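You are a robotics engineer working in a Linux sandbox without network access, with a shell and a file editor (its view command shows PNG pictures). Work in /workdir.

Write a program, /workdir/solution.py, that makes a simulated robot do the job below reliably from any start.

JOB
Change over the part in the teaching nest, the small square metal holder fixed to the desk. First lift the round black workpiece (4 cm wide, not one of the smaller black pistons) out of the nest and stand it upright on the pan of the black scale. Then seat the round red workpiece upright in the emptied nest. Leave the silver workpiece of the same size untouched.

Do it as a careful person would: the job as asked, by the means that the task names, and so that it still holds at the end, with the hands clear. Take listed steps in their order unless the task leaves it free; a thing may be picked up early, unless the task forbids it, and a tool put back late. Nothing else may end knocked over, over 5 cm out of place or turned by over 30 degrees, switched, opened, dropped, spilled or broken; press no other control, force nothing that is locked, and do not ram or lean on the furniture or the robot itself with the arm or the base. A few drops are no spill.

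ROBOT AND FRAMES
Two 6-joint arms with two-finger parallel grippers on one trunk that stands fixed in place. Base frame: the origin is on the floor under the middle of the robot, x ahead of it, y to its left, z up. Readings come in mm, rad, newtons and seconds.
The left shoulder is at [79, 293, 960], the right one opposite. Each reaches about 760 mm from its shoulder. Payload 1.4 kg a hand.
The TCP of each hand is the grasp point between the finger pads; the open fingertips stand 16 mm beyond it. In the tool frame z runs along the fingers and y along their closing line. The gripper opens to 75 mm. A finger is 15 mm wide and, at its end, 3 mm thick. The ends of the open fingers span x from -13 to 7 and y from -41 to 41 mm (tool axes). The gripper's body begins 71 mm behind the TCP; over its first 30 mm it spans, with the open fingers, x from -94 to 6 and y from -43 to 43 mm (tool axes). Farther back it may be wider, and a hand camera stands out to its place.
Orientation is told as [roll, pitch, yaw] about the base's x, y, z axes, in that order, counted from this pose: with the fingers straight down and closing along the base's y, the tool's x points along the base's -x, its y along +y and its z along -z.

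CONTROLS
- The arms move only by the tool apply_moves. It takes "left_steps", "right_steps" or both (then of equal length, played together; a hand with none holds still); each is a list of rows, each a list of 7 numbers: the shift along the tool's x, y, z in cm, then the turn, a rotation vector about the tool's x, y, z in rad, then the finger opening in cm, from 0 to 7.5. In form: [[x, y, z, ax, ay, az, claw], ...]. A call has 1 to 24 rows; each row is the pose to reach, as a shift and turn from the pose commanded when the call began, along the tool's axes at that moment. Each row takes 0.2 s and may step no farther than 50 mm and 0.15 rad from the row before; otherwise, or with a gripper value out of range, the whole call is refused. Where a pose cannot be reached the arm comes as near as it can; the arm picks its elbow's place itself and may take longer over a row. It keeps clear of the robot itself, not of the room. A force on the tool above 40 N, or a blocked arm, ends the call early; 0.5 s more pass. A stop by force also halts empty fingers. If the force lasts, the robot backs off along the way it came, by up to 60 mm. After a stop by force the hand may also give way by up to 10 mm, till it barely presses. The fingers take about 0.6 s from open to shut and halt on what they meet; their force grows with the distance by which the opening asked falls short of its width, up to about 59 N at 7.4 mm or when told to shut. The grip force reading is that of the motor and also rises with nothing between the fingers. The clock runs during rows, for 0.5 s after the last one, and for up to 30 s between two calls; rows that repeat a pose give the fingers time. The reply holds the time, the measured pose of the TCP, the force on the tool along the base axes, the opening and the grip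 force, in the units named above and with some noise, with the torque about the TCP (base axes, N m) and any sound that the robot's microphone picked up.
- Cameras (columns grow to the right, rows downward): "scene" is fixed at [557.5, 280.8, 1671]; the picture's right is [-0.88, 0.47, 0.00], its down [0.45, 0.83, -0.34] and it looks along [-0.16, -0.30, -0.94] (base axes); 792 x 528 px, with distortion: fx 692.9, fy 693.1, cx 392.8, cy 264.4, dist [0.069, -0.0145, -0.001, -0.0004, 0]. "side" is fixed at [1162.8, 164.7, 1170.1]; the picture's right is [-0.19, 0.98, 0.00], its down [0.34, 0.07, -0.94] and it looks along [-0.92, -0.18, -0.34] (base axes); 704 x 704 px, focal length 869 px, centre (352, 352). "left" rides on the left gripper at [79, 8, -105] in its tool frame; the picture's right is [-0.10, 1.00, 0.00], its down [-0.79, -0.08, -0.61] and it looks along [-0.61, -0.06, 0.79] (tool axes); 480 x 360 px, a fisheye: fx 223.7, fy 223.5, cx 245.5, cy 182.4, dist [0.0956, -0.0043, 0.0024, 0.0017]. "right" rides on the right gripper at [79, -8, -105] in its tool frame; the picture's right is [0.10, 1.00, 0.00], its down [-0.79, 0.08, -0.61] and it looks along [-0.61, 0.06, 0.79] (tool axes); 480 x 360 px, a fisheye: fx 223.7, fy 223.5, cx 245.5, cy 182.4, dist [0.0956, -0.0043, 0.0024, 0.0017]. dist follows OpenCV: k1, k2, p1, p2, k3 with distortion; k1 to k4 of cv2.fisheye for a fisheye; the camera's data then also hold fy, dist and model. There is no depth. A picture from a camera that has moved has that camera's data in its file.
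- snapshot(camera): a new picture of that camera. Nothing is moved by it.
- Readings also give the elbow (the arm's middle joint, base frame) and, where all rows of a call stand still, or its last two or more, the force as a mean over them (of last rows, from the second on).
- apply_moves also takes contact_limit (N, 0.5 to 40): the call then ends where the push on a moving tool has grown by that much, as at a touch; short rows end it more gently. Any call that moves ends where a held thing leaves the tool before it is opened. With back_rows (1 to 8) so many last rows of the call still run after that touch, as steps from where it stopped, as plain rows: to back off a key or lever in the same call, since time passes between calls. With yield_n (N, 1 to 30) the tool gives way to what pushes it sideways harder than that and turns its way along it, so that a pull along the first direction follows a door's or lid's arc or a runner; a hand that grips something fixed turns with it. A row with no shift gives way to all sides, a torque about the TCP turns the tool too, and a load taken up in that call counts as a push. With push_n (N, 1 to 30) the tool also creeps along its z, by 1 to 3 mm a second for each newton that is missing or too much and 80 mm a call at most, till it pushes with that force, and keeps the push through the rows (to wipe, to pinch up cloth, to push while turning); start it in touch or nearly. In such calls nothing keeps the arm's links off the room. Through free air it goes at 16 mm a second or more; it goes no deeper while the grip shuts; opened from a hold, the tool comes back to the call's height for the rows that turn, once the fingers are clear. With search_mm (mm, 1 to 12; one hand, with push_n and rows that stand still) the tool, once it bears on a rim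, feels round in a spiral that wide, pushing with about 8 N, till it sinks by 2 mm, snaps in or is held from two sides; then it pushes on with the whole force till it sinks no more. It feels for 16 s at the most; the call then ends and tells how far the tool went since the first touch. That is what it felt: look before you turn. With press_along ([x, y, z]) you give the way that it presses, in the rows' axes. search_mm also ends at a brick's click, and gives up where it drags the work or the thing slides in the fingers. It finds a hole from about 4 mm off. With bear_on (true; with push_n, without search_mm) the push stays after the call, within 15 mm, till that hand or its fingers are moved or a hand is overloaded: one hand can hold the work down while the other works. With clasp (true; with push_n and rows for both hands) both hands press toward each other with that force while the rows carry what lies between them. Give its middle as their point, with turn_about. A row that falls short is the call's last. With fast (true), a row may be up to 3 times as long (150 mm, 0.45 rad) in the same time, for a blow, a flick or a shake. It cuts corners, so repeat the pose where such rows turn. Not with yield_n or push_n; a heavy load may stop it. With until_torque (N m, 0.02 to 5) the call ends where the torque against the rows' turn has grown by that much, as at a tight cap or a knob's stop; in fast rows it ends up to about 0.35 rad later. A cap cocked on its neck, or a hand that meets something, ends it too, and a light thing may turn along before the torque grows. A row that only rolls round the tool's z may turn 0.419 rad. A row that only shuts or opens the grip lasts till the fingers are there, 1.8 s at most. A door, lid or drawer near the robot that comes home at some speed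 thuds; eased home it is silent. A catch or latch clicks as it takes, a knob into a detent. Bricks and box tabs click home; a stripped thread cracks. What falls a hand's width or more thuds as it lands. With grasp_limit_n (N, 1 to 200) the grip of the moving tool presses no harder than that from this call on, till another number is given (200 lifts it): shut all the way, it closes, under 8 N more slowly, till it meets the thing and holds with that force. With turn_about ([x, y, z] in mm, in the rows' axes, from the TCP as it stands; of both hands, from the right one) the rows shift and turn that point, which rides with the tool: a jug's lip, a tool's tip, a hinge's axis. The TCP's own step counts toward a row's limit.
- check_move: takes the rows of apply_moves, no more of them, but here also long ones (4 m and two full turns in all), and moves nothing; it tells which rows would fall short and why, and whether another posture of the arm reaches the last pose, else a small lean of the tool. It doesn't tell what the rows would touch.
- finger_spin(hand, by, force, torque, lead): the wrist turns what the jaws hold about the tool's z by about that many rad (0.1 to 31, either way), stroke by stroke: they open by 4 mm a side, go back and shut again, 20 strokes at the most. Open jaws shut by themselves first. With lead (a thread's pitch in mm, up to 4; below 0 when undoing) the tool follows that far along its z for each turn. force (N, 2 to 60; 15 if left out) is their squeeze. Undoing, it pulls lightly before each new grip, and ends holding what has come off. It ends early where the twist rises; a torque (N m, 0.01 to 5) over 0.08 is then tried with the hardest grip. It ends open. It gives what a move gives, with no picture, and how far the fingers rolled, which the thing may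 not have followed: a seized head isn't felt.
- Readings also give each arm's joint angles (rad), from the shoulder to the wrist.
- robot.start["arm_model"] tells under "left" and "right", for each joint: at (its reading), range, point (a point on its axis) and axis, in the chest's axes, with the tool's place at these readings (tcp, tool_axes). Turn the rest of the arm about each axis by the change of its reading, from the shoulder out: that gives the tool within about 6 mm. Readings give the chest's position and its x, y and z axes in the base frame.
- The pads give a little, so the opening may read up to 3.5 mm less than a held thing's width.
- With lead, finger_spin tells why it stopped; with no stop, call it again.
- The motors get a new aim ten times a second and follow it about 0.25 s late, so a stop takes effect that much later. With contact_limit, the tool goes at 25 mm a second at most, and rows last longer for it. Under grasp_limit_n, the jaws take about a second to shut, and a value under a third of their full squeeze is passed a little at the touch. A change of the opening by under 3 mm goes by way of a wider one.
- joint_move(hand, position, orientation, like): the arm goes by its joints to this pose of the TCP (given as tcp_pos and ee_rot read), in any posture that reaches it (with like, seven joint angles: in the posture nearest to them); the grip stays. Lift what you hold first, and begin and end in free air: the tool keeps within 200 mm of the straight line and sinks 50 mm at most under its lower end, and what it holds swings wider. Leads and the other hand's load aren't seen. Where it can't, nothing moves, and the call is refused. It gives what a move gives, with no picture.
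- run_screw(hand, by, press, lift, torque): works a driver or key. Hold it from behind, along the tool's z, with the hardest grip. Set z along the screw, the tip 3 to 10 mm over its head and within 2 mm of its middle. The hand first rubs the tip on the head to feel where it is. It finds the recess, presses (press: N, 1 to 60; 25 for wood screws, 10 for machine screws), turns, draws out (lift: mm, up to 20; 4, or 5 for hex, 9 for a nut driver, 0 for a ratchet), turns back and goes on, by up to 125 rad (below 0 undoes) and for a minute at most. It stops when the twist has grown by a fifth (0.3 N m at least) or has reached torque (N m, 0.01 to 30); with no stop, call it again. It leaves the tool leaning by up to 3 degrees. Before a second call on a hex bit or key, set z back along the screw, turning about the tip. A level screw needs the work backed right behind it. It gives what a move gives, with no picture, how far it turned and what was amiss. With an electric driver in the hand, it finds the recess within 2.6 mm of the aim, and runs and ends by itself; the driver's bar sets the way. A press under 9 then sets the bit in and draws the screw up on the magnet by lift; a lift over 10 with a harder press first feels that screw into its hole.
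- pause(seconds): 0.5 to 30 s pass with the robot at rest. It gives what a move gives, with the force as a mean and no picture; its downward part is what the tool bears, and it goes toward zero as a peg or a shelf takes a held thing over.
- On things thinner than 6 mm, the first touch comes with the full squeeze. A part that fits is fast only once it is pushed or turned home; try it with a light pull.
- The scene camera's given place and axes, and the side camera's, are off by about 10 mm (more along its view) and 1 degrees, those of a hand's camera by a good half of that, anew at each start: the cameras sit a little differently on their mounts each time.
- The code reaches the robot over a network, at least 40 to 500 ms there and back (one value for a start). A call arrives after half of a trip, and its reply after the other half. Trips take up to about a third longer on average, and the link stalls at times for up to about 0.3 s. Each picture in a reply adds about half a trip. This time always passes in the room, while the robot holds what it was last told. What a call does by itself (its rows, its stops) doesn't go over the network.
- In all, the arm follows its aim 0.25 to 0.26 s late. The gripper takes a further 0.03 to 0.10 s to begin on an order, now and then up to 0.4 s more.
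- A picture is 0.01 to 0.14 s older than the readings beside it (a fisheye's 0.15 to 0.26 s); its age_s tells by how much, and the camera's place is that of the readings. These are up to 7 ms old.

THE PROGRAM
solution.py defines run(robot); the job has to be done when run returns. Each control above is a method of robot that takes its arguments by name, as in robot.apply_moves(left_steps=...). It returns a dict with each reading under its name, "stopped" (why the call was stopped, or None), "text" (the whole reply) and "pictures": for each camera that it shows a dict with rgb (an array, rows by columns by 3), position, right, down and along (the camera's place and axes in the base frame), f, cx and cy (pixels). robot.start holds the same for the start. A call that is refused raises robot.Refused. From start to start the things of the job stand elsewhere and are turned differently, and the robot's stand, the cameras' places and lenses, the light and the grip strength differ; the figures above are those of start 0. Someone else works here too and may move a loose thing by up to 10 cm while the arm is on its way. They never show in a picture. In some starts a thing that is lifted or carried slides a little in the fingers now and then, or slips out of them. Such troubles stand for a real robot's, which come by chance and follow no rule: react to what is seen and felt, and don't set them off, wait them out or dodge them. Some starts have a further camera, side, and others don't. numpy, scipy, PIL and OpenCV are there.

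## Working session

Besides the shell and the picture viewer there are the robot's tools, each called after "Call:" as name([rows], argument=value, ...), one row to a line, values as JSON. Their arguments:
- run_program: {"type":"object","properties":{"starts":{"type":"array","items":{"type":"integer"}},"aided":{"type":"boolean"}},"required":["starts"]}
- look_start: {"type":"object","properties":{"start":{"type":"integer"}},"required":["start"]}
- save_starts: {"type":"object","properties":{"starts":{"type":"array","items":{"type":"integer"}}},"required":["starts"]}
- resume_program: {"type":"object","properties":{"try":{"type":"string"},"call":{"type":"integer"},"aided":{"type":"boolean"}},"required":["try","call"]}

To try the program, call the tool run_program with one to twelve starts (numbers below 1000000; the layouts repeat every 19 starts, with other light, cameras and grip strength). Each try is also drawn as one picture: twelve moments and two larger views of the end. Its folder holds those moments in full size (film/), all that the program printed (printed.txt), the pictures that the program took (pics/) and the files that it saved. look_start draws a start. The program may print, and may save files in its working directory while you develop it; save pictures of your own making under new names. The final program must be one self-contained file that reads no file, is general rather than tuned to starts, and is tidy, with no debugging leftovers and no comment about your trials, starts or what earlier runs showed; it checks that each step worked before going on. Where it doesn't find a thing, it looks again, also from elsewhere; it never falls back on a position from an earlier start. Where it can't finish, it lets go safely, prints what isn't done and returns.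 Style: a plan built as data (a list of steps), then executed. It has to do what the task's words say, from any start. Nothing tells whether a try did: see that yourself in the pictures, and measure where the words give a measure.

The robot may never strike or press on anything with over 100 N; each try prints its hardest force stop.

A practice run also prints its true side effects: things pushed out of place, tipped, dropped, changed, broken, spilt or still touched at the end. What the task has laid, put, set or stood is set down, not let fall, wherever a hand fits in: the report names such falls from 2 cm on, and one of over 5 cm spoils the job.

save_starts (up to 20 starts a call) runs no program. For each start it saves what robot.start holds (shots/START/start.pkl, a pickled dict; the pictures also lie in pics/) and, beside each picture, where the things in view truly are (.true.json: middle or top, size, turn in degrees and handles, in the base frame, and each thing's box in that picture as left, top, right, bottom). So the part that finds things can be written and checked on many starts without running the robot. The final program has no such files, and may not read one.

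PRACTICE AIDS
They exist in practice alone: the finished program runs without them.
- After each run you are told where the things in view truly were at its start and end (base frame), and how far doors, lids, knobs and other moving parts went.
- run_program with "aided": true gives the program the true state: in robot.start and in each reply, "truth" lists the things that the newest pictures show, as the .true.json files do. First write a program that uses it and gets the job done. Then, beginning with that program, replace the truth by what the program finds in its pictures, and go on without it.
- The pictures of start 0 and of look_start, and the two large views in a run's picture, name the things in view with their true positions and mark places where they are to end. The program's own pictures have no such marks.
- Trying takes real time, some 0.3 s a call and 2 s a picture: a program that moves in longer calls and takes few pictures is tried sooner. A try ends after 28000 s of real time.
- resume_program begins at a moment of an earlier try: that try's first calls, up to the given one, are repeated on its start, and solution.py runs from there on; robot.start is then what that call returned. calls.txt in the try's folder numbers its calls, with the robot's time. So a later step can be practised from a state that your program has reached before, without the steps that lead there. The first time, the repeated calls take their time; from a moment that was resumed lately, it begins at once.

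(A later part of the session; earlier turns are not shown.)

```bash
cd /workdir && cat src/b_things.py
```

```text
# ---------------------------------------------------------------- the things and their outlines

class Thing:
    """A rigid thing. Its place is a short list of values, which frame() turns into origin and axes."""

    name = ""
    base = DESK
    place = None

    def frame(self, place=None):
        x, y, yaw = self.place if place is None else place
        return np.array([x, y, self.base]), turn(yaw * UP)

    def local(self, points):
        origin, axes = self.frame()
        return (points - origin) @ axes


def behind_boxes(points, eye, boxes):
    hidden = np.zeros(len(points), bool)
    ray = eye - points + 1e-9
    for low, high in boxes:
        a, b = (np.add(low, 0.3) - points) / ray, (np.subtract(high, 0.3) - points) / ray
        hidden |= np.maximum(np.minimum(a, b).max(axis=1), 0) < np.minimum(np.maximum(a, b).min(axis=1), 1)
    return hidden


class Nest(Thing):
    """A tray on a post and a foot plate. The origin is the middle of its floor; it is open toward -x."""

    name = "nest"
    base = DESK + 38.0
    WALL = 11.5
    TRAY = (28.0, 29.5, 25.6, -8.6)   # half length, half width, half inner width, underside
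    PLATE = (28.5, 40.0, -38.0, -34.5)  # half length, half width, underside, top

    def outline(self, eye, picture):
        """Chains of (points, image, a point on the side where the image is darker or None)."""
        x, y, inner, under = self.TRAY
        px, py, foot, top = self.PLATE
        h, dark, light = self.WALL, picture.grey, picture.darkness
        aslant = eye[2] < 1.2 * np.hypot(eye[0], eye[1])  # from above the metal may glare
        edges = [((-x, -y, under), (-x, y, under), 20, light, (-x, 0, -4)),
                 ((-x, -inner, 0), (-x, inner, 0), 20, light, (-x, 0, -4)),
                 ((x, -y, h), (x, y, h), 8, dark, None)]
        for s in (-1, 1):
            edges += [((-x, s * y, under), (x, s * y, under), 10, dark, None),
                      ((-x, s * y, h), (x, s * y, h), 10, dark, None),
                      ((-x, s * inner, h), (inner, s * inner, h), 10, dark, None),
                      ((-x, s * y, under), (-x, s * y, h), 6, dark, None),
                      ((x, s * y, under), (x, s * y, h), 6, dark, None),
                      ((-x, s * inner, 0), (-x, s * inner, h), 5, light, (-x, s * y, h / 2))]
            z = foot if s * eye[0] > px else top
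            edges.append(((s * px, -py, z), (s * px, py, z), 26, dark, (0, 0, top)))
            z = foot if s * eye[1] > py else top
            edges.append(((-px, s * py, z), (px, s * py, z), 18, dark, (0, 0, top)))
        return [(line(a, b, count), image, inside if aslant else None) for a, b, count, image, inside in edges]

    def hides(self, points, eye, own):
        x, y, inner, under = self.TRAY
        return behind_boxes(points, eye, [((-x, -y, under), (x, y, 0)), ((inner, -y, -1), (x, y, self.WALL)),
                                          ((-x, inner, -1), (x, y, self.WALL)), ((-x, -y, -1), (x, -inner, self.WALL)),
                                          ((-12, -12, -38), (12, 12, under))])

    def bears(self, point):
        return np.abs(self.local(point)[:2]).max() < 28


class Scale(Thing):
    """A flat black slab. The origin is on the desk under its middle; the display is toward -x."""

    name = "scale"
    HALF = np.array([109.7, 85.3])
    HEIGHT = 18.0
    PAN = np.array([18.0, 0.0, HEIGHT])
    PAN_HALF = 70.0

    def outline(self, eye, picture):
        chains = []
        for out in np.array([(1, 0), (-1, 0), (0, 1), (0, -1)]):
            middle, along = out * self.HALF, out[::-1] * (self.HALF - 20)
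            z = 2.5 if (eye[:2] - middle) @ out > 0 else 16.5
            chains.append((line((*(middle - along), z), (*(middle + along), z), 28), picture.grey, (0, 0, 16.5)))
        return chains

    def hides(self, points, eye, own):
        return behind_boxes(points, eye, [] if own else [((*-self.HALF, 0), (*self.HALF, self.HEIGHT))])

    def bears(self, point):
        return np.all(np.abs(self.local(point)[:2]) < self.HALF)

    def pan(self):
        origin, axes = self.frame()
        return origin + axes @ self.PAN


class Piece(Thing):
    """A round workpiece. Its place is its middle and the x and y of the turn that tilts it."""

    def __init__(self, colour, height):
        self.name, self.colour, self.height = colour + " workpiece", colour, height

    def frame(self, place=None):
        place = self.place if place is None else place
        return np.array(place[:3]), turn([place[3], place[4], 0.0])

    def put(self, middle, axis):
        side = np.cross(UP, axis)
        angle = np.arctan2(np.linalg.norm(side), axis[2])
        self.place = np.r_[middle, side[:2] * angle / (np.linalg.norm(side) + 1e-9)]

    def tilt(self):
        return np.hypot(*self.place[3:])

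    def lowest(self):
        return self.place[2] - self.height / 2 * abs(np.cos(self.tilt())) - RADIUS * abs(np.sin(self.tilt()))

    def image(self, picture):
        """The picture's channel in which this piece is darker than what is around it."""
        return picture.unredness if self.colour == "red" else picture.bright

    def outline(self, eye, picture):
        half, r = self.height / 2 - 0.3, RADIUS - 0.3
        toward = np.arctan2(eye[1], eye[0])
        wide = np.arccos(min(0.98, RADIUS / (np.hypot(eye[0], eye[1]) + 1e-9)))
        near, far = (toward - wide, toward + wide), (toward + wide, toward - wide + 2 * np.pi)
        chains = [arc(r, s * half, *(far if s * eye[2] > half else near)) for s in (-1, 1)]
        chains += [line(RADIUS * heading(a) - half * UP, RADIUS * heading(a) + half * UP, 10) for a in near]
        return [(points, self.image(picture), (0, 0, 0)) for points in chains]

    def hides(self, points, eye, own):
        if own:
            return np.zeros(len(points), bool)
        ray = (eye - points) / np.linalg.norm(eye - points, axis=1, keepdims=True)
        way = points + np.arange(0, 200, 2.0)[:, None, None] * ray
        return np.any((np.hypot(way[..., 0], way[..., 1]) < RADIUS + 1.5)
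                      & (np.abs(way[..., 2]) < self.height / 2 + 1.5), axis=0)


def draw_things(view, places, blockers=None):
    """The edges of things at the given places. With blockers, hidden points are marked so."""
    chains = []
    for thing, place in places.items():
        origin, axes = thing.frame(place)
        outline = thing.outline((view.eye - origin) @ axes, view.picture)
        points = origin + np.vstack([chain[0] for chain in outline]) @ axes.T
        pixels = view.project(points)
        if blockers is None:
            chains.append((pixels, None, None, None))
            continue
        visible = view.shows(pixels)
        for other in {*places, *blockers}:
            at, turned = other.frame(places.get(other))
            visible &= ~other.hides((points - at) @ turned, (view.eye - at) @ turned, other is thing)
        ends = np.cumsum([len(chain[0]) for chain in outline])[:-1]
        for (_, image, inside), part, seen in zip(outline, np.split(pixels, ends), np.split(visible, ends)):
            long_enough = np.linalg.norm(np.diff(part, axis=0), axis=1).sum() > 0.25 * len(part)
            chains.append((part, image, None if inside is None else view.project(origin + axes @ inside),
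                           seen & long_enough))
    return Edges(chains)


def fit_thing(view, thing, guess, spread, blockers=(), reach=0, variants=((),)):
    return fit_edges(lambda place, full: draw_things(view, {thing: place}, blockers if full else None),
                     guess, spread, reach, variants)


# ---------------------------------------------------------------- searching a whole picture

def slope_field(view, image, z, soft=CLEAR_EDGE):
    """Map of the way the image brightens, as complex numbers x + iy of size up to 1."""
    plan, seen = view.from_above(image, z)
    slope = 2 * (ndimage.gaussian_filter(plan, 0.8, order=(1, 0)) + 1j * ndimage.gaussian_filter(plan, 0.8, order=(0, 1)))
    return slope / (np.abs(slope) + soft) * seen


def match(field, points, ways):
    """For each cell: how well the field around it points the given ways at the given points."""
    half = int(np.abs(points).max() / MAP_STEP) + 2
    kernel = np.zeros((2 * half + 1, 2 * half + 1), complex)
    np.add.at(kernel, tuple(np.int32(np.round([points.real / MAP_STEP, points.imag / MAP_STEP])) + half), ways)
    return sum(cv2.filter2D(np.float32(part(field)), -1, np.float32(part(kernel)), borderType=cv2.BORDER_CONSTANT)
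               for part in (np.real, np.imag)) / len(points)


def peaks(score, count):
    cells = np.argwhere((score == ndimage.maximum_filter(score, 15)) & (score > 0.05))
    return [MAP[tuple(cell)] for cell in sorted(cells, key=lambda cell: -score[tuple(cell)])[:count]]


def patch(view, image, origin, axes, xs, ys, z):
    points = np.stack(np.meshgrid(np.linspace(*xs, 12), np.linspace(*ys, 12), [z]), -1).reshape(-1, 3)
    return sample(image, view.project(origin + points @ axes.T))


def seek_scale(view, scale):
    """The place of the dark slab of the scale's size with a green display, or None."""
    picture, (x, y) = view.picture, scale.HALF
    field = slope_field(view, picture.grey, DESK + scale.HEIGHT)
    field = ndimage.gaussian_filter(field, 1.0)
    run = np.linspace(-0.8, 0.8, 40)
    points = np.r_[x + 1j * y * run, -x + 1j * y * run, x * run + 1j * y, x * run - 1j * y]
    ways = np.repeat([1, -1, 1j, -1j], len(run))
    yaws = np.radians(np.arange(-90, 90, 3))
    scores = np.array([match(field, points * np.exp(1j * yaw), ways * np.exp(1j * yaw)) for yaw in yaws])
    green = picture.rgb[..., 1] - picture.rgb[..., ::2].mean(axis=2)
    found = []
    for spot in peaks(scores.max(axis=0), 5):
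        cell = np.int32(np.round((spot - MAP[0, 0]) / MAP_STEP))
        place, score = fit_thing(view, scale, [*spot, yaws[scores[:, cell[0], cell[1]].argmax()]], [5, 5, 0.05])
        frame = scale.frame(place)
        if np.percentile(patch(view, picture.grey, *frame, (-100, 100), (-75, 75), scale.HEIGHT), 30) > 80:
            continue
        near, far = (np.median(patch(view, green, *frame, xs, (-25, 25), scale.HEIGHT)) for xs in ((-95, -78), (78, 95)))
        place[2] += np.pi * (far > near)
        found.append((scores[:, cell[0], cell[1]].max(), abs(near - far), place))
    found = [entry for entry in found if entry[0] > 0.35 and entry[1] > 3]
    return max(found, key=lambda entry: entry[0])[2] if found else None


def looks_like(view, piece, place):
    """Whether the picture has a blot of the piece's colour and size at that place."""
    middle = view.project(place[:3])
    rim = draw_things(view, {piece: place}).pixels - middle
    inner, outer = middle + np.vstack([0.3 * rim, 0.7 * rim]), middle + 1.35 * rim
    if view.shows(middle + rim).mean() < 0.7:
        return False
    unred, bright = (sample(image, inner[view.shows(inner)]) for image in (view.picture.unredness, view.picture.bright))
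    if piece.colour == "red":
        return np.percentile(unred, 85) < -22 and np.percentile(sample(view.picture.unredness, outer), 50) > -22
    return np.percentile(bright, 80) < 125 and np.median(unred) > -15


def seek_piece(view, piece, floor, blockers=()):
    """Places where the piece may stand upright at this height, each with its score; best first."""
    ring = np.exp(1j * np.linspace(0, 2 * np.pi, 64, endpoint=False))
    field = slope_field(view, piece.image(view.picture), floor + 0.75 * piece.height)
    found = []
    for spot in peaks(ndimage.gaussian_filter(match(field, (RADIUS + 1) * ring, ring), 1.0), 8):
        guess = np.array([*spot, floor + piece.height / 2, 0, 0])
        reach = int(np.clip(0.4 * np.ptp(draw_things(view, {piece: guess}).pixels[:, 0]), 4, 30))
        place, score = fit_thing(view, piece, guess, [15, 15, 0, 0, 0], blockers, reach)
        if looks_like(view, piece, place):
            found.append((place, score))
    return sorted(found, key=lambda entry: -entry[1])


def seek_nest(view, nest, black):
    """The places of the nest and of the black piece in it, or None."""
    found = []
    for black.place, round_score in seek_piece(view, black, nest.base)[:3]:
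        turns = [((2, yaw),) for yaw in np.radians(np.arange(-40, 41, 10))]
        place, score = fit_thing(view, nest, [*black.place[:2], 0], [6, 6, 0.5], [black], 6, turns)
        found.append((round_score, score, place, black.place))
    black.place = None
    found = [entry for entry in found if entry[0] > 0.45 and entry[1] > 0.3]
    return max(found, key=lambda entry: entry[0] + entry[1])[2:] if found else None
```

```bash
cd /workdir && cat src/c_arm.py dev.py lib.py t_scene.py t_hand.py solution.py
```

```text
# ---------------------------------------------------------------- one arm with its camera

class Arm:
    """Moves one hand by the true pose of its fingertips, as far as its camera has shown it."""

    # Edges of a finger as its camera sees them: two ends (x, y beyond the pad, z) and a count of points.
    FINGER_EDGES = [((7, 2.85, 15), (7, 7.05, -8), 14), ((7, -0.1, 15.5), (-5, 0.15, 16), 5),
                    ((-5, 0.15, 16), (-25, 0.75, -5), 12), ((7, 0.3, 16), (7, 2.3, 16), 4)]
    FINGER_BLOCKS = [[(7, 0, 16), (7, 3, 16), (-5, 0, 16), (-25, 0.7, -5), (7, 7, -8), (7, 0, -8)],
                     [(7, 7, -8), (7, 0, -8), (-25, 0.7, -5), (7, 28, -45), (-60, 1, -40), (7, 28, -65), (-60, 1, -65)]]

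    def __init__(self, robot, side):
        self.robot, self.side, self.sign = robot, side, 1 if side == "left" else -1
        self.reading = robot.start
        self.model = {key: np.array(value, float) for key, value in robot.start["arm_model"][side].items()}
        self.chest = np.array(robot.start["chest position"])
        self.shoulder = self.chest + self.model["point"][0]
        self.command = self.read_pose()
        self.opening = 75.0
        self.error = np.zeros(6)  # true pose less read pose: shift in the base frame, turn in the tool frame
        self.mount = None         # the camera's true place and axes in the tool frame
        self.load = None          # the held piece with its middle and axis in the tool frame
        self.parked = False

    # -- poses

    def read_pose(self):
        return np.array(self.reading[self.side + "_tcp_pos"]), tool_axes(self.reading[self.side + "_ee_rot"])

    def gap(self):
        return self.reading[self.side + "_finger_gap"]

    def pose(self, error=None):
        """The true place of the fingertips and the tool's true axes."""
        error = self.error if error is None else error
        tcp, axes = self.read_pose()
        axes = axes @ turn(error[3:])
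        return tcp + error[:3] + axes @ TIP, axes

    def as_read(self, tip, axes):
        return tip - axes @ TIP - self.error[:3], axes @ turn(-self.error[3:])

    def bearing(self, point):
        return np.arctan2(point[1] - self.shoulder[1], point[0] - self.shoulder[0])

    def distance(self, point):
        return np.linalg.norm(point[:2] - self.shoulder[:2])

    def camera_foot(self, tip, axes):
        """The lowest point of the camera's housing at that pose."""
        place, looks = self.mount
        return tip + axes @ (place - TIP - 12 * looks[:, 2]) - 16 * UP

    # -- reach

    def chain(self, angles):
        """The TCP, the tool's axes and the Jacobian at these joint angles."""
        rotation, shift, points, axes = np.eye(3), self.chest, [], []
        turns = turn(self.model["axis"] * (angles - self.model["at"])[:, None])
        for point, axis, step in zip(self.model["point"], self.model["axis"], turns):
            points.append(shift + rotation @ point)
            axes.append(rotation @ axis)
            shift, rotation = shift + rotation @ (point - step @ point), rotation @ step
        tcp = shift + rotation @ self.model["tcp"]
        return tcp, rotation @ self.model["tool_axes"].T, np.c_[np.cross(axes, tcp - points), 250 * np.array(axes)].T

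    def reaches(self, tip, axes, bend):
        """Whether the arm takes this pose clear of its joints' ends, the elbow bent by this much at least."""
        tcp, axes = self.as_read(tip, axes)
        low, high = self.model["range"].T
        low, high = np.minimum(low + 0.08, high), np.maximum(high - 0.08, low)
        low[3] = bend
        angles = np.array([-self.sign * self.bearing(tip), 0.9, 0.0, 1.4, 0.0, 1.57, 0.0])
        for _ in range(25):
            at, turned, jacobian = self.chain(angles)
            miss = np.r_[tcp - at, 250 * turn_vector(axes @ turned.T)]
            if np.linalg.norm(miss) < 0.3:
                return True
            step = np.linalg.solve(jacobian.T @ jacobian + 25 * np.eye(7), jacobian.T @ miss)
            angles = np.clip(angles + step * min(1.0, 0.5 / np.abs(step).max()), low, high)
        return False

    def lean_to_reach(self, tip, yaw, wish, bend=0.55):
        """The lean nearest to the wished one at which the fingertips get there."""
        for lean in sorted([wish, *np.radians(np.arange(0, 72))], key=lambda lean: abs(lean - wish)):
            if self.reaches(tip, leaning(yaw, lean), bend):
                return lean
        raise Trouble(f"the {self.side} hand can't reach {np.round(tip)}")

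    # -- moving

    def send(self, poses, **options):
        """Play rows that end at these read poses."""
        tcp, axes = self.command
        rows = [[float(value) for value in (*(axes.T @ (at - tcp) / 10), *turn_vector(axes.T @ turned), self.opening / 10)]
                for at, turned in poses]
        self.parked = False
        self.reading = self.robot.apply_moves(**{self.side + "_steps": rows}, **options)
        self.command = poses[-1]
        if self.reading["stopped"] or "out of reach" in self.reading["text"]:
            self.command = self.read_pose()
        if self.reading["stopped"]:
            raise Trouble(f"the {self.side} hand was stopped: {self.reading['stopped']}")

    def sweep(self, tcp, axes, speed):
        """Take the command along a straight line, easing in and out. speed is in mm a row."""
        begin, turned = self.command
        twist = turn_vector(turned.T @ axes)
        count = int(max(np.linalg.norm(tcp - begin) / speed, np.linalg.norm(twist) / 0.07)) + 2
        poses = [(begin + share * (tcp - begin), turned @ turn(share * twist))
                 for share in np.sin(np.pi / 2 * np.arange(1, count + 1) / count) ** 2]
        for first in range(0, count, 24):
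            self.send(poses[first:first + 24])

    def glide(self, tip, axes=None, speed=20.0):
        """Go through free air; friction leaves the fingertips up to a centimetre off."""
        self.sweep(*self.as_read(tip, self.pose()[1] if axes is None else axes), speed)

    def steer(self, tip, axes, within=1.2, tries=12):
        """Bring the fingertips to a near place in small steps, leading the command against friction."""
        tcp, turned = self.as_read(tip, axes)
        for _ in range(tries):
            miss = tip - self.pose()[0]
            if np.all(np.abs(miss) < within):
                return True
            step = 0.8 * miss
            step[2] = 0.6 * miss[2] + np.clip(0.6 * miss[2], -0.8, 1.5)
            lead = np.clip(self.command[0] + step - tcp, [-12, -12, -22], [12, 12, 45])
            self.sweep(tcp + lead, turned, 5.0)
        return False

    def rise_to(self, height):
        tip, axes = self.pose()
        if tip[2] < height:
            yaw, lean = yaw_and_lean(axes)
            above = np.array([tip[0], tip[1], height + 8])
            self.glide(above, leaning(yaw, self.lean_to_reach(above, yaw, lean, 0.3)), 10.0)

    def set_opening(self, opening, **options):
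        self.opening = opening
        self.send([self.command] * 2, **options)

    def settle(self):
        for _ in range(6):
            before = self.read_pose()[0]
            self.reading = self.robot.pause(seconds=0.5)
            if np.linalg.norm(self.read_pose()[0] - before) < 0.6:
                return

    def park(self):
        """Draw the hand back beside the trunk, out of the fixed camera's way."""
        if self.parked:
            return
        self.rise_to(DESK + 130)
        home = np.array([250.0, self.sign * 330.0, DESK + 240]), leaning(0, 0)
        self.sweep(*home, 28.0)
        try:  # joint_move takes a pose in the base frame, so the command is known exactly afterwards
            self.reading = self.robot.joint_move(hand=self.side, position=home[0].tolist(), orientation=[0, 0, 0])
            self.command = home
        except self.robot.Refused:
            self.command = self.read_pose()
        self.parked = True

    # -- seeing

    def snapshot(self):
        self.settle()
        return Picture(self.robot.snapshot(camera=self.side)["pictures"][self.side])

    def finger_points(self, points, gap):
        return [(np.array(points) + [0, gap / 2, 0]) * [1, side, 1] for side in (-1, 1)]

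    def fit_mount(self, shots):
        """The camera's mount from (picture, gap) pairs that show the fingers, and the fit's score."""
        tcp, axes = self.read_pose()
        place, looks = (shots[-1][0].position - tcp) @ axes, axes.T @ shots[-1][0].axes

        def draw(values, full):
            chains = []
            for picture, gap in shots:
                view = View(picture, values[:3], turn(values[3:]) @ looks)
                for a, b, count in self.FINGER_EDGES:
                    for begin, end, inside in self.finger_points([a, b, (2, 2, 2)], gap):
                        chains.append((view.project(line(begin, end, count)), picture.bright, view.project(inside), True))
            return Edges(chains)

        depths = [tuple(enumerate(depth * looks[:, 2])) for depth in (-14, -7, 0, 7, 14)]
        values, _ = fit_edges(draw, [*place, 0, 0, 0], [8, 8, 8, 0, 0, 0], 32, depths)
        values, score = fit_edges(draw, values, [6, 6, 6, 0.008, 0.008, 0.008])
        return (values[:3], turn(values[3:]) @ looks), score

    def learn_mount(self):
        """Look at the fingers against the bright desk, wide and narrow."""
        for x, y in ((400, 200), (400, 300), (440, 380), (440, 100)):
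            if self.mount is not None:
                return
            self.opening = 75.0
            self.glide(np.array([x, self.sign * y, DESK + 130.0]), leaning(0, 0))
            shots = [(self.snapshot(), self.gap())]
            self.set_opening(40.0)
            mount, score = self.fit_mount(shots + [(self.snapshot(), self.gap())])
            self.mount = mount if score > 0.75 else None
        if self.mount is None:
            raise Trouble(f"the {self.side} camera doesn't show the fingers")

    def free_pixels(self, picture):
        view, covered = View(picture, *self.mount), np.zeros(picture.grey.shape, np.uint8)
        for block in self.FINGER_BLOCKS:
            for corners in self.finger_points(block, self.gap()):
                cv2.fillConvexPoly(covered, cv2.convexHull(np.int32(np.round(view.project(corners)))), 1)
        rows, columns = np.indices(covered.shape)
        covered[(rows > view.project([7, 0, -52])[1])
                | (np.hypot(columns - picture.centre[0], rows - picture.centre[1]) > 1.13 * picture.focal[0])] = 1
        return np.float32(cv2.dilate(covered, np.ones((7, 7), np.uint8)) == 0)

    def view(self, picture, error=None, free=None):
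        tip, axes = self.pose(error)
        return View(picture, tip + axes @ (self.mount[0] - TIP), axes @ self.mount[1],
                    self.free_pixels(picture) if free is None else free)

    def measure(self, picture, spreads, doubt, reach, blockers=(), least=0.4):
        """Fit the hand's true pose and the things' places to a picture; keep them if every thing fits.

        spreads tells for each thing how far its place may be off, doubt (mm, rad) the same for the hand.
        """
        free, things = self.free_pixels(picture), list(spreads)
        ends = np.cumsum([6] + [len(thing.place) for thing in things])[:-1]

        def draw(values, full):
            error, *places = np.split(values, ends)
            return draw_things(self.view(picture, error, free), dict(zip(things, places)), blockers if full else None)

        sight = things[0].frame()[0] - self.view(picture, free=free).eye
        sight *= doubt[0] / np.linalg.norm(sight)
        variants = [(*enumerate(near * sight), *enumerate(roll * doubt[1] * self.mount[1][:, 2], 3))
                    for near in (-1.2, 0, 1.2) for roll in (-1, 0, 1)]
        values, _ = fit_edges(draw, np.concatenate([self.error] + [thing.place for thing in things]),
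                              np.concatenate([np.repeat(doubt, 3), *spreads.values()]), reach, variants)
        error, *places = np.split(values, ends)
        view, before = self.view(picture, error, free), [thing.place for thing in things]
        for thing, place in zip(things, places):
            thing.place = place
        self.scores = [draw_things(view, {thing: thing.place}, [*things, *blockers]).agreement() for thing in things]
        if min(self.scores) >= least:
            self.error = error
            return True
        for thing, place in zip(things, before):
            thing.place = place
        return False
from lib import *
import glob as _g
exec(compile(''.join(open(f).read() for f in sorted(_g.glob('/workdir/src/*.py'))),'/workdir/clean.py','exec'))
open('/workdir/clean.py','w').write(''.join(open(f).read() for f in sorted(_g.glob('/workdir/src/*.py'))))
np.set_printoptions(precision=2,suppress=True,linewidth=190)
def show(pic,edges,c,r,o=500,flip=True):
    im=crop(np.uint8(np.clip(pic.rgb/220,0,1)**.7*255),c,r,o).copy()
    for px,_,_,vis in edges.chains:
        for p in px[np.broadcast_to(vis,len(px))]: cv2.circle(im,tuple(np.int32(((p-c)*o/2/r+o/2)*8)),8,(0,255,0),-1,cv2.LINE_AA,3)
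    return im[::-1,::-1].copy() if flip else im
import pickle,json,glob,cv2
import numpy as np
def load(i):
    s=pickle.load(open(f'/workdir/shots/{i}/start.pkl','rb'))
    T={}
    for c in s['pictures']:
        for t in json.load(open(f'/workdir/shots/{i}/pics/000_{c}.true.json'))['things']:
            d=T.setdefault(t['name'],dict(t))
            if 'box' in t: d['box_'+c]=t['box']
    return s,T
def tile(ims,n):
    ims=list(ims)
    while len(ims)%n: ims.append(ims[0]*0)
    return np.vstack([np.hstack(ims[j:j+n]) for j in range(0,len(ims),n)])
def crop(im,c,r,out=400):
    M=np.array([[out/(2*r),0,out/2-c[0]*out/(2*r)],[0,out/(2*r),out/2-c[1]*out/(2*r)]])
    return cv2.warpAffine(im,M,(out,out),flags=cv2.INTER_CUBIC)
def save(n,im): cv2.imwrite('/workdir/pics/'+n+'.png',im[...,::-1] if im.ndim==3 else im)
from dev import *
import sys,time
for i in (map(int,sys.argv[1:]) if sys.argv[1:] else range(20)):
    s,T=load(i);t=time.time();v=View(Picture(s['pictures']['scene']))
    sc=Scale();n=Nest();b=Piece('black',22.5);r=Piece('red',25.)
    a=seek_scale(v,sc);bs=seek_piece(v,b,n.base);c=seek_nest(v,n,b);d=seek_piece(v,r,DESK)
    tn=T['teaching nest on the desk']['top']
    if c: b.place=c[1];ns=draw_things(v,{n:c[0]},[b]).agreement()
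    print(i,'scale',None if a is None else np.round(a-[*T['parts scale']['centre'][:2],0],2),'nest',c and (np.round(c[0]-[*tn[:2],0],2),np.round(c[1][:2]-T['black workpiece']['centre'][:2],1),round(float(ns),2)),np.array([x[1] for x in bs[:2]]),'red',d and np.round(d[0][0][:2]-T['red workpiece']['centre'][:2]),np.array([x[1] for x in d[:2]]),round(time.time()-t,1))
from dev import *
import sys,time
class R: pass
rng=np.random.default_rng(int(sys.argv[1]))
for st in (0,2,3,8,13,15):
    L=pickle.load(open(f'runs/004_start{st}/log.pkl','rb'));T={t['name']:t for t in L[0]['truth']}
    rb=R();rb.start=L[0];arm=Arm(rb,'left');shots=[];k=0
    n=Nest();b=Piece('black',22.5);tn=np.array(T['teaching nest on the desk']['top']);tb=np.array(T['black workpiece']['centre']);off=np.r_[rng.normal(0,16,2),0]
    b.place=np.r_[tb[:2]+off[:2],799.25,0,0];n.place=np.r_[b.place[:2],rng.normal(0,.02)]
    for r in L:
        if r['kind']!='snap': arm.reading=r;continue
        if 'left' not in r['pictures']: continue
        pic=Picture(r['pictures']['left'])
        if r['tag']=='cal':
            shots.append((pic,arm.gap()))
            if len(shots)==2: arm.mount,sc=arm.fit_mount(shots)
        if r['tag']=='nest' and k<4:
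            t=time.time()
            ok=arm.measure(pic,{n:[4,4,0] if k==0 else [2,2,0],b:[0]*5},[(18,.05),(5,.02),(3,.01),(2,.01)][k],[45,14,8,6][k]);k+=1
            print(st,ok,np.array(arm.scores),np.round(arm.error[:3]-off,1),np.round(np.degrees(arm.error[3:]),1),'black in nest',np.round(n.local(b.place[:3])[:2],1),round(time.time()-t,1))
import numpy as np, pickle
from scipy.spatial.transform import Rotation as Rot
np.set_printoptions(precision=1,suppress=True,linewidth=170)
DOWN=np.diag([-1.,1.,-1.])
def rv(v): return Rot.from_rotvec(v).as_matrix()
def lg(R): return Rot.from_matrix(R).as_rotvec()
def tool_R(rpy): return Rot.from_euler('xyz',rpy).as_matrix()@DOWN
def grip_R(yaw,lean): return tool_R([0,-lean,yaw])
LOG=[]
class Arm:
    def __init__(s,robot,side):
        s.r=robot;s.side=side;s.last=robot.start;s.claw=7.5
        s.cp,s.cR=s.pose()
    def pose(s):
        return np.array(s.last[s.side+'_tcp_pos']),tool_R(s.last[s.side+'_ee_rot'])
    def go(s,p,R,claw=None,step=30,hold=1,tag='',**kw):
        if claw is not None: s.claw=claw
        p=np.array(p,float)
        d=s.cR.T@(p-s.cp);w=lg(s.cR.T@R)
        n=int(max(1,np.ceil(np.linalg.norm(d)/step),np.ceil(np.linalg.norm(w)/.1)))
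        n=min(n,24-hold)
        rows=[[*(d*k/n/10),*(w*k/n),s.claw] for k in list(range(1,n+1))+[n]*hold]
        rows=[[float(x) for x in r] for r in rows]
        s.last=r=s.r.apply_moves(**{s.side+'_steps':rows},**kw)
        s.cp,s.cR=p,R
        mp,mR=s.pose()

        LOG.append(dict(r,tag=tag,cmd=(p,R),kind='move'))
        return r
def snap(robot,cam,tag=''):
    r=robot.snapshot(camera=cam);LOG.append(dict(r,tag=tag,kind='snap'));return r
def dump(robot):
    pickle.dump([dict(robot.start,tag='start',kind='start')]+LOG,open('log.pkl','wb'))
from scipy.optimize import least_squares
def fk(m,q,chest=np.array([0,0,960.]),full=False):
    R=np.eye(3);t=np.zeros(3);pts=[];axs=[]
    for a,p,ax,qq in zip(m['at'],m['point'],m['axis'],q):
        p=np.array(p);ax=np.array(ax)
        pts.append(R@p+t+chest);axs.append(R@ax)
        r=rv(ax*(qq-a))
        t=t+R@(p-r@p);R=R@r
    out=(R@np.array(m['tcp'])+t+chest,R@np.array(m['tool_axes']).T)
    return out+(np.array(pts),np.array(axs)) if full else out
def ik(m,p,R,q0=None):
    idx=[0,1,3,4,5,6];rg=np.array(m['range'])[idx]
    q=np.array(m['at'] if q0 is None else q0,float)
    def f(x):
        q[idx]=x;pp,RR=fk(m,q)
        return np.r_[pp-p,300*Rot.from_matrix(RR@R.T).as_rotvec()]
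    r=least_squares(f,np.clip(q[idx],rg[:,0]+1e-3,rg[:,1]-1e-3),bounds=(rg[:,0],rg[:,1]))
    q[idx]=r.x
    return q,np.linalg.norm(r.fun)
def run(robot):
    L=Arm(robot,'left');m=robot.start['arm_model']['left']
    def jm(side,p,R):
        r=robot.joint_move(hand=side,position=[float(x) for x in p],orientation=[float(x) for x in Rot.from_matrix(R@DOWN).as_euler('xyz')])
        if side=='left': L.last=r;L.cp=np.array(p,float);L.cR=R;LOG.append(dict(r,tag='jm',cmd=(p,R),kind='move'))
    def path(qs,tag):
        rows=[]
        for q in qs:
            p,R=fk(m,q);R=Rot.from_matrix(R).as_matrix()
            rows.append([float(x) for x in [*(L.cR.T@(p-L.cp)/10),*lg(L.cR.T@R),7.5]])
        r=robot.apply_moves(left_steps=rows);L.cp,L.cR=p,R;L.last=r
        LOG.append(dict(r,tag=tag,cmd=(p,R),kind='move',qc=q))
    try:
        jm('right',[280,-330,1000],grip_R(0,0))
        p=np.array([635,35,870.]);R=grip_R(-.43,np.radians(42))
        jm('left',p,R)
        for i in range(4): LOG.append(dict(robot.pause(seconds=.5),tag='pause',kind='move',cmd=(p,R)))
        for i in range(3): snap(robot,'left','rep')
        q0,_=ik(m,p,R,L.last['left_joint angles']);q0=q0.copy()
        for name,d in [('j2',[0,1,0,0,0,0,0]),('j3',[0,0,0,1,0,0,0]),('j4',[0,0,0,0,1,0,0]),('j156',[.5,0,0,0,0,.5,.5])]:
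            for k in list(range(1,9))+list(range(7,-9,-1))+list(range(-7,1)):
                path([q0+np.array(d)*.004*k],name)
        rng=np.random.default_rng(0)
        for i in range(6):
            q,_=ik(m,p+rng.uniform(-10,10,3),R,q0);q=q.copy()
            A=np.array([.006,.02,0,-.022,.016,.006,.006])
            path([q]*2+[q+A*(1-k/10)*(-1)**k for k in range(11) for _ in range(2)],'dither')
    finally: dump(robot)
```

View /workdir/start0/pics/000_scene.png

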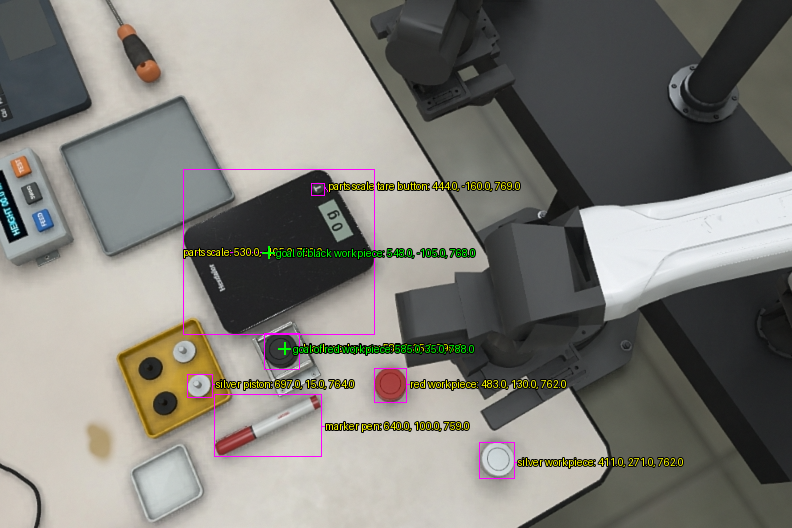

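```bash
cd /workdir && nproc && python t_scene.py 0 2 7 13 15 && python t_hand.py 1 && cat nestcal.py
```

```text
2
0 scale [ 4.62 -1.2  -0.  ] nest (array([ 4.42,  4.23, -0.  ]), array([3.9, 4.3]), 0.81) [0.68 0.45] red [1. 7.] [0.77] 2.1
2 scale [-21.93  -0.46  -0.01] nest (array([-25.84,   0.47,  -0.02]), array([-19.3,  -0.1]), 0.69) [0.82 0.42] red [-22.   2.] [0.92] 1.9
7 scale [  7.97 -14.61  -0.01] nest (array([  7.68, -12.33,   0.04]), array([  8.2, -14.1]), 0.62) [0.83 0.38] red [  7. -12.] [0.6] 2.0
13 scale [-13.79   9.47  -0.  ] nest (array([-14.22,   6.74,  -0.01]), array([-11.9,   5.8]), 0.72) [0.9  0.45] red [-14.   4.] [0.63] 2.1
15 scale [-26.45   6.43  -0.  ] nest (array([-25.05,   5.57,   0.01]), array([-24.2,   4.8]), 0.62) [0.77 0.41] red [-16.   5.] [0.73] 2.0
0 True [0.7 0.7] [-8.3  4.9 -6.9] [-1.8  0.3 -0.9] black in nest [ 0.4 -0.7] 1.1
0 True [0.62 0.68] [-7.   6.1 -5.1] [-2.1 -0.6 -0.9] black in nest [ 0.2 -0.8] 0.4
0 True [0.58 0.55] [-4.9  8.1 -3.6] [-2.  -0.9 -0.8] black in nest [ 0.1 -1.2] 0.3
0 True [0.55 0.51] [-3.7  8.4 -2.7] [-1.9 -1.2 -0.7] black in nest [-0.1 -1.3] 0.3
2 True [0.65 0.74] [-16.6   7.9 -12.2] [-1.   0.9 -1.6] black in nest [ 1.3 -5.6] 1.0
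2 True [0.63 0.71] [ -7.9   8.6 -11.8] [-0.9  1.2 -1.2] black in nest [ 2.1 -6.1] 0.4
2 True [0.51 0.66] [-4.   9.8 -9.9] [-0.8  1.3 -1.1] black in nest [ 1.9 -6.3] 0.3
2 True [0.46 0.64] [-2.7 10.8 -9.8] [-0.6  1.6 -1.2] black in nest [ 2.2 -6.5] 0.3
3 True [0.67 0.68] [-5.9  1.  14.8] [ 0.6 -2.7  1.2] black in nest [-2.1 -1.2] 1.0
3 True [0.63 0.7 ] [-6.6  0.2 13.2] [ 0.5 -2.9  0.9] black in nest [-2.  -0.9] 0.4
3 True [0.62 0.7 ] [-6.4  0.8 11.8] [ 0.4 -3.1  1. ] black in nest [-1.7 -1.1] 0.3
3 True [0.62 0.62] [-6.5  1.  11. ] [ 0.6 -3.3  1. ] black in nest [-1.6 -1.1] 0.3
8 True [0.57 0.68] [-6.7 13.  -3. ] [ 0.8  2.3 -0. ] black in nest [-2.1 -0.5] 1.1
8 True [0.57 0.68] [-3.7 15.2 -5.5] [0.9 2.7 0.6] black in nest [-2.  -1.8] 0.4
8 True [0.52 0.64] [-2.4 15.5 -6.8] [1.  2.6 0.6] black in nest [-1.5 -2.3] 0.3
8 True [0.52 0.64] [-1.  15.8 -7.7] [1.1 2.5 0.6] black in nest [-1.7 -2.4] 0.3
13 True [0.73 0.79] [-5.5  0.7 -1.8] [-3.1 -1.7  2.4] black in nest [ 0.4 -0.4] 0.9
13 True [0.69 0.77] [-5.5  0.9  0.5] [-2.7 -0.7  2.7] black in nest [ 1.6 -1.5] 0.4
13 True [0.62 0.84] [-5.1  1.   1.5] [-2.8 -0.4  2.6] black in nest [ 2.2 -1.9] 0.3
13 True [0.56 0.87] [-4.5  1.1  1.6] [-2.8  0.2  2.3] black in nest [ 2.5 -2.1] 0.3
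15 True [0.67 0.63] [-15.    4.9   1.6] [-0.3 -2.8 -2.4] black in nest [-4.8 -4.9] 1.0
15 True [0.64 0.65] [-11.1   4.5   1.4] [-0.3 -2.5 -1.9] black in nest [-4.2 -5.3] 0.4
15 True [0.53 0.59] [-8.9  4.9  2.1] [-0.3 -2.3 -1.8] black in nest [-4.3 -5.5] 0.4
15 True [0.45 0.59] [-7.4  5.6  2.2] [-0.2 -2.1 -2. ] black in nest [-4.1 -5.6] 0.3
from fing import *
import sys
def hidden(P,eye,boxes,cyls):
    d=eye-P;h=np.zeros(len(P),bool)
    for lo,hi in boxes:
        a=(np.array(lo)+.3-P)/d;b=(np.array(hi)-.3-P)/d
        h|=np.maximum(np.minimum(a,b).max(1),0)<np.minimum(np.maximum(a,b).min(1),1)
    t=np.linspace(0,.6,60)[:,None,None]
    for foot,H in cyls:
        Q=P+t*d-foot
        h|=((np.hypot(Q[...,0],Q[...,1])<21.5)&(Q[...,2]>0)&(Q[...,2]<H+1.5)).any(0)
    return h
D0=np.array([29,29,3,12,8,28.5,40,3,0,0])
def nest_model(D):
    ax,ay,w,h,f,px,py,pt,fz,rr=D
    boxes=[((-ax,-ay,-f),(ax,ay,fz)),((-ax,ay-w,-1),(ax,ay,h)),((-ax,-ay,-1),(ax,-ay+w,h)),((ax-w,-ay,-1),(ax,ay,h)),((-px,-py,-38),(px,py,-38+pt)),((-12,-12,-38),(12,12,-f))]
    E=[((-ax,-ay,-f),(-ax,ay,-f),20),((-ax,-ay+w,fz),(-ax,ay-w,fz),20),((ax,-ay,h),(ax,ay,h),14),((ax-w,-ay+w,h),(ax-w,ay-w,h),14),
       ((-px,-py,-38),(-px,py,-38),26),((px,-py,-38+pt),(px,py,-38+pt),26)]
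    for s in(-1,1):
        E+=[((-ax,s*ay,-f),(ax,s*ay,-f),14),((-ax,s*ay,h),(ax,s*ay,h),14),((-ax,s*(ay-w),h),(ax-w,s*(ay-w),h),14),((-ax,s*ay,-f),(-ax,s*ay,h),8),((ax,s*ay,-f),(ax,s*ay,h),8),((-ax,s*(ay-w),0),(-ax,s*(ay-w),h),5),
            ((-px,s*py,-38),(px,s*py,-38),16)]
    E+=[((-px,-py,-38+pt),(px,-py,-38+pt),16)]
    return boxes,E
def cyl_chains(foot,H,eye,pj,img,r=20.):
    e=eye-foot;a0=np.arctan2(e[1],e[0]);da=np.arccos(min(1,r/np.hypot(e[0],e[1])))
    arc=lambda a,b,z,n:foot+np.c_[(r-.3)*np.cos(np.linspace(a,b,n)),(r-.3)*np.sin(np.linspace(a,b,n)),np.full(n,z)]
    C=[arc(a0-da,a0+da,.3,24),arc(a0+da,a0+2*np.pi-da,H-.3,24) if e[2]>H else arc(a0-da,a0+da,H-.3,24)]
    C+=[line(foot+r*heading(a),foot+r*heading(a)+[0,0,H],10) for a in(a0-da,a0+da)]
    return [(pj(c),img,pj(foot+[0,0,H/2]),c) for c in C]
def scale_outline(S):
    hx,hy,rc,zb,zt=S;out=[]
    return hx,hy,rc,zb,zt
S0=np.array([110,85,18,4,17])
def make(pic,mt,Rm,t0,Rm0,T,parts,free=False):
    Rr=pic.axes@Rm0.T;tp=pic.position-Rr@t0
    nest=np.array(T['teaching nest on the desk']['top']);bl=np.array(T['black workpiece']['centre'])-[0,0,11];red=np.array(T['red workpiece']['centre'])-[0,0,12];sc=np.array(T['parts scale']['centre'])-[0,0,9]
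    def draw(v,vis):
        R=turn(v[3:6])@Rr;eye=tp+v[:3]+R@mt;A=R@Rm
        pj=lambda P:pic.pixels((P-eye)@A)
        ok=lambda uv:pic.shows(uv)&(uv[:,1]<150)&(np.linalg.norm(uv-pic.centre,axis=1)<250)
        ch=[];D=v[6:16] if free else D0;S=v[16:] if free else S0
        boxes,E=nest_model(D)
        if 'nest' in parts:
            for a,b,n in E:
                P=line(a,b,n);uv=pj(P+nest)
                ch.append((uv,pic.grey,None,vis and ok(uv)&~hidden(P,eye-nest,boxes,[(bl-nest,22)])))
            for uv,img,ins,P in cyl_chains(bl,22,eye,pj,pic.bright,20+D[9]): ch.append((uv,img,ins,vis and ok(uv)&~hidden(P-nest,eye-nest,boxes,[])))
        if 'red' in parts:
            for uv,img,ins,P in cyl_chains(red,25,eye,pj,-pic.redness): ch.append((uv,img,ins,vis and ok(uv)))
        if 'scale' in parts:
            hx,hy,rc,zb,zt=S
            for a,b,nrm in [((-hx,-hy+20),(-hx,hy-20),(-1,0)),((hx,-hy+20),(hx,hy-20),(1,0)),((-hx+20,hy),(hx-20,hy),(0,1)),((-hx+20,-hy),(hx-20,-hy),(0,-1))]:
                z=zb if np.dot((pic.position-sc)[:2]-a,nrm)>0 else zt
                P=line((*a,z),(*b,z),24)+sc;uv=pj(P)
                ch.append((uv,pic.grey,pj(P-[nrm[0]*10,nrm[1]*10,0]),vis and ok(uv)&~hidden(P-nest,eye-nest,boxes,[])))
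        return Edges(ch)
    return draw,tp,Rr
if __name__=='__main__':
    ims=[];Ds=[]
    for st in (0,2,3,8,13,15):
        L=pickle.load(open(f'runs/004_start{st}/log.pkl','rb'));T={t['name']:t for t in L[0]['truth']}
        v,sc,t0,Rm0,_,_=mount(L);mt=v[:3];Rm=turn(v[3:6])@Rm0;x=np.zeros(6);k=0
        for r in L:
            if r['kind']!='snap': last=r;continue
            if r['tag'] not in('nest','red') or 'left' not in r['pictures']:continue
            pic=Picture(r['pictures']['left']);k+=1
            d,tp,Rr=make(pic,mt,Rm,t0,Rm0,T,[r['tag']])
            x,sc=fit_edges(d,x,[6,6,6,.05,.05,.05],35)
            d,tp,Rr=make(pic,mt,Rm,t0,Rm0,T,['nest','scale','red'])
            x,sc=fit_edges(d,x,[6,6,6,.05,.05,.05]);x,sc=fit_edges(d,x,[6,6,6,.05,.05,.05])
            Y=turn([0,0,np.arctan2(tp[1]-300,tp[0]-60)])
            if st in(0,3,15): print(st,r['tag'],np.round(tp),'off(rad,lat,z)',Y.T@x[:3],'roll,pitch,yaw',np.degrees(Y.T@x[3:]),round(sc,2))
            if k in(2,3,4):
                d2,_,_=make(pic,mt,Rm,t0,Rm0,T,['nest','scale'],True)
                y,sc=fit_edges(d2,np.r_[x,D0,S0],[6,6,6,.05,.05,.05]+[1.5]*9+[.2]+[1,1,1,3,3]);Ds.append(y[6:])
                if k==4 and st in(0,2,3): ims.append(show(pic,d(x,True),np.array([235,85]),85,520))
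    print(np.mean(Ds,0),np.std(Ds,0),sep='\n')
    save('a',tile(ims,3))
```

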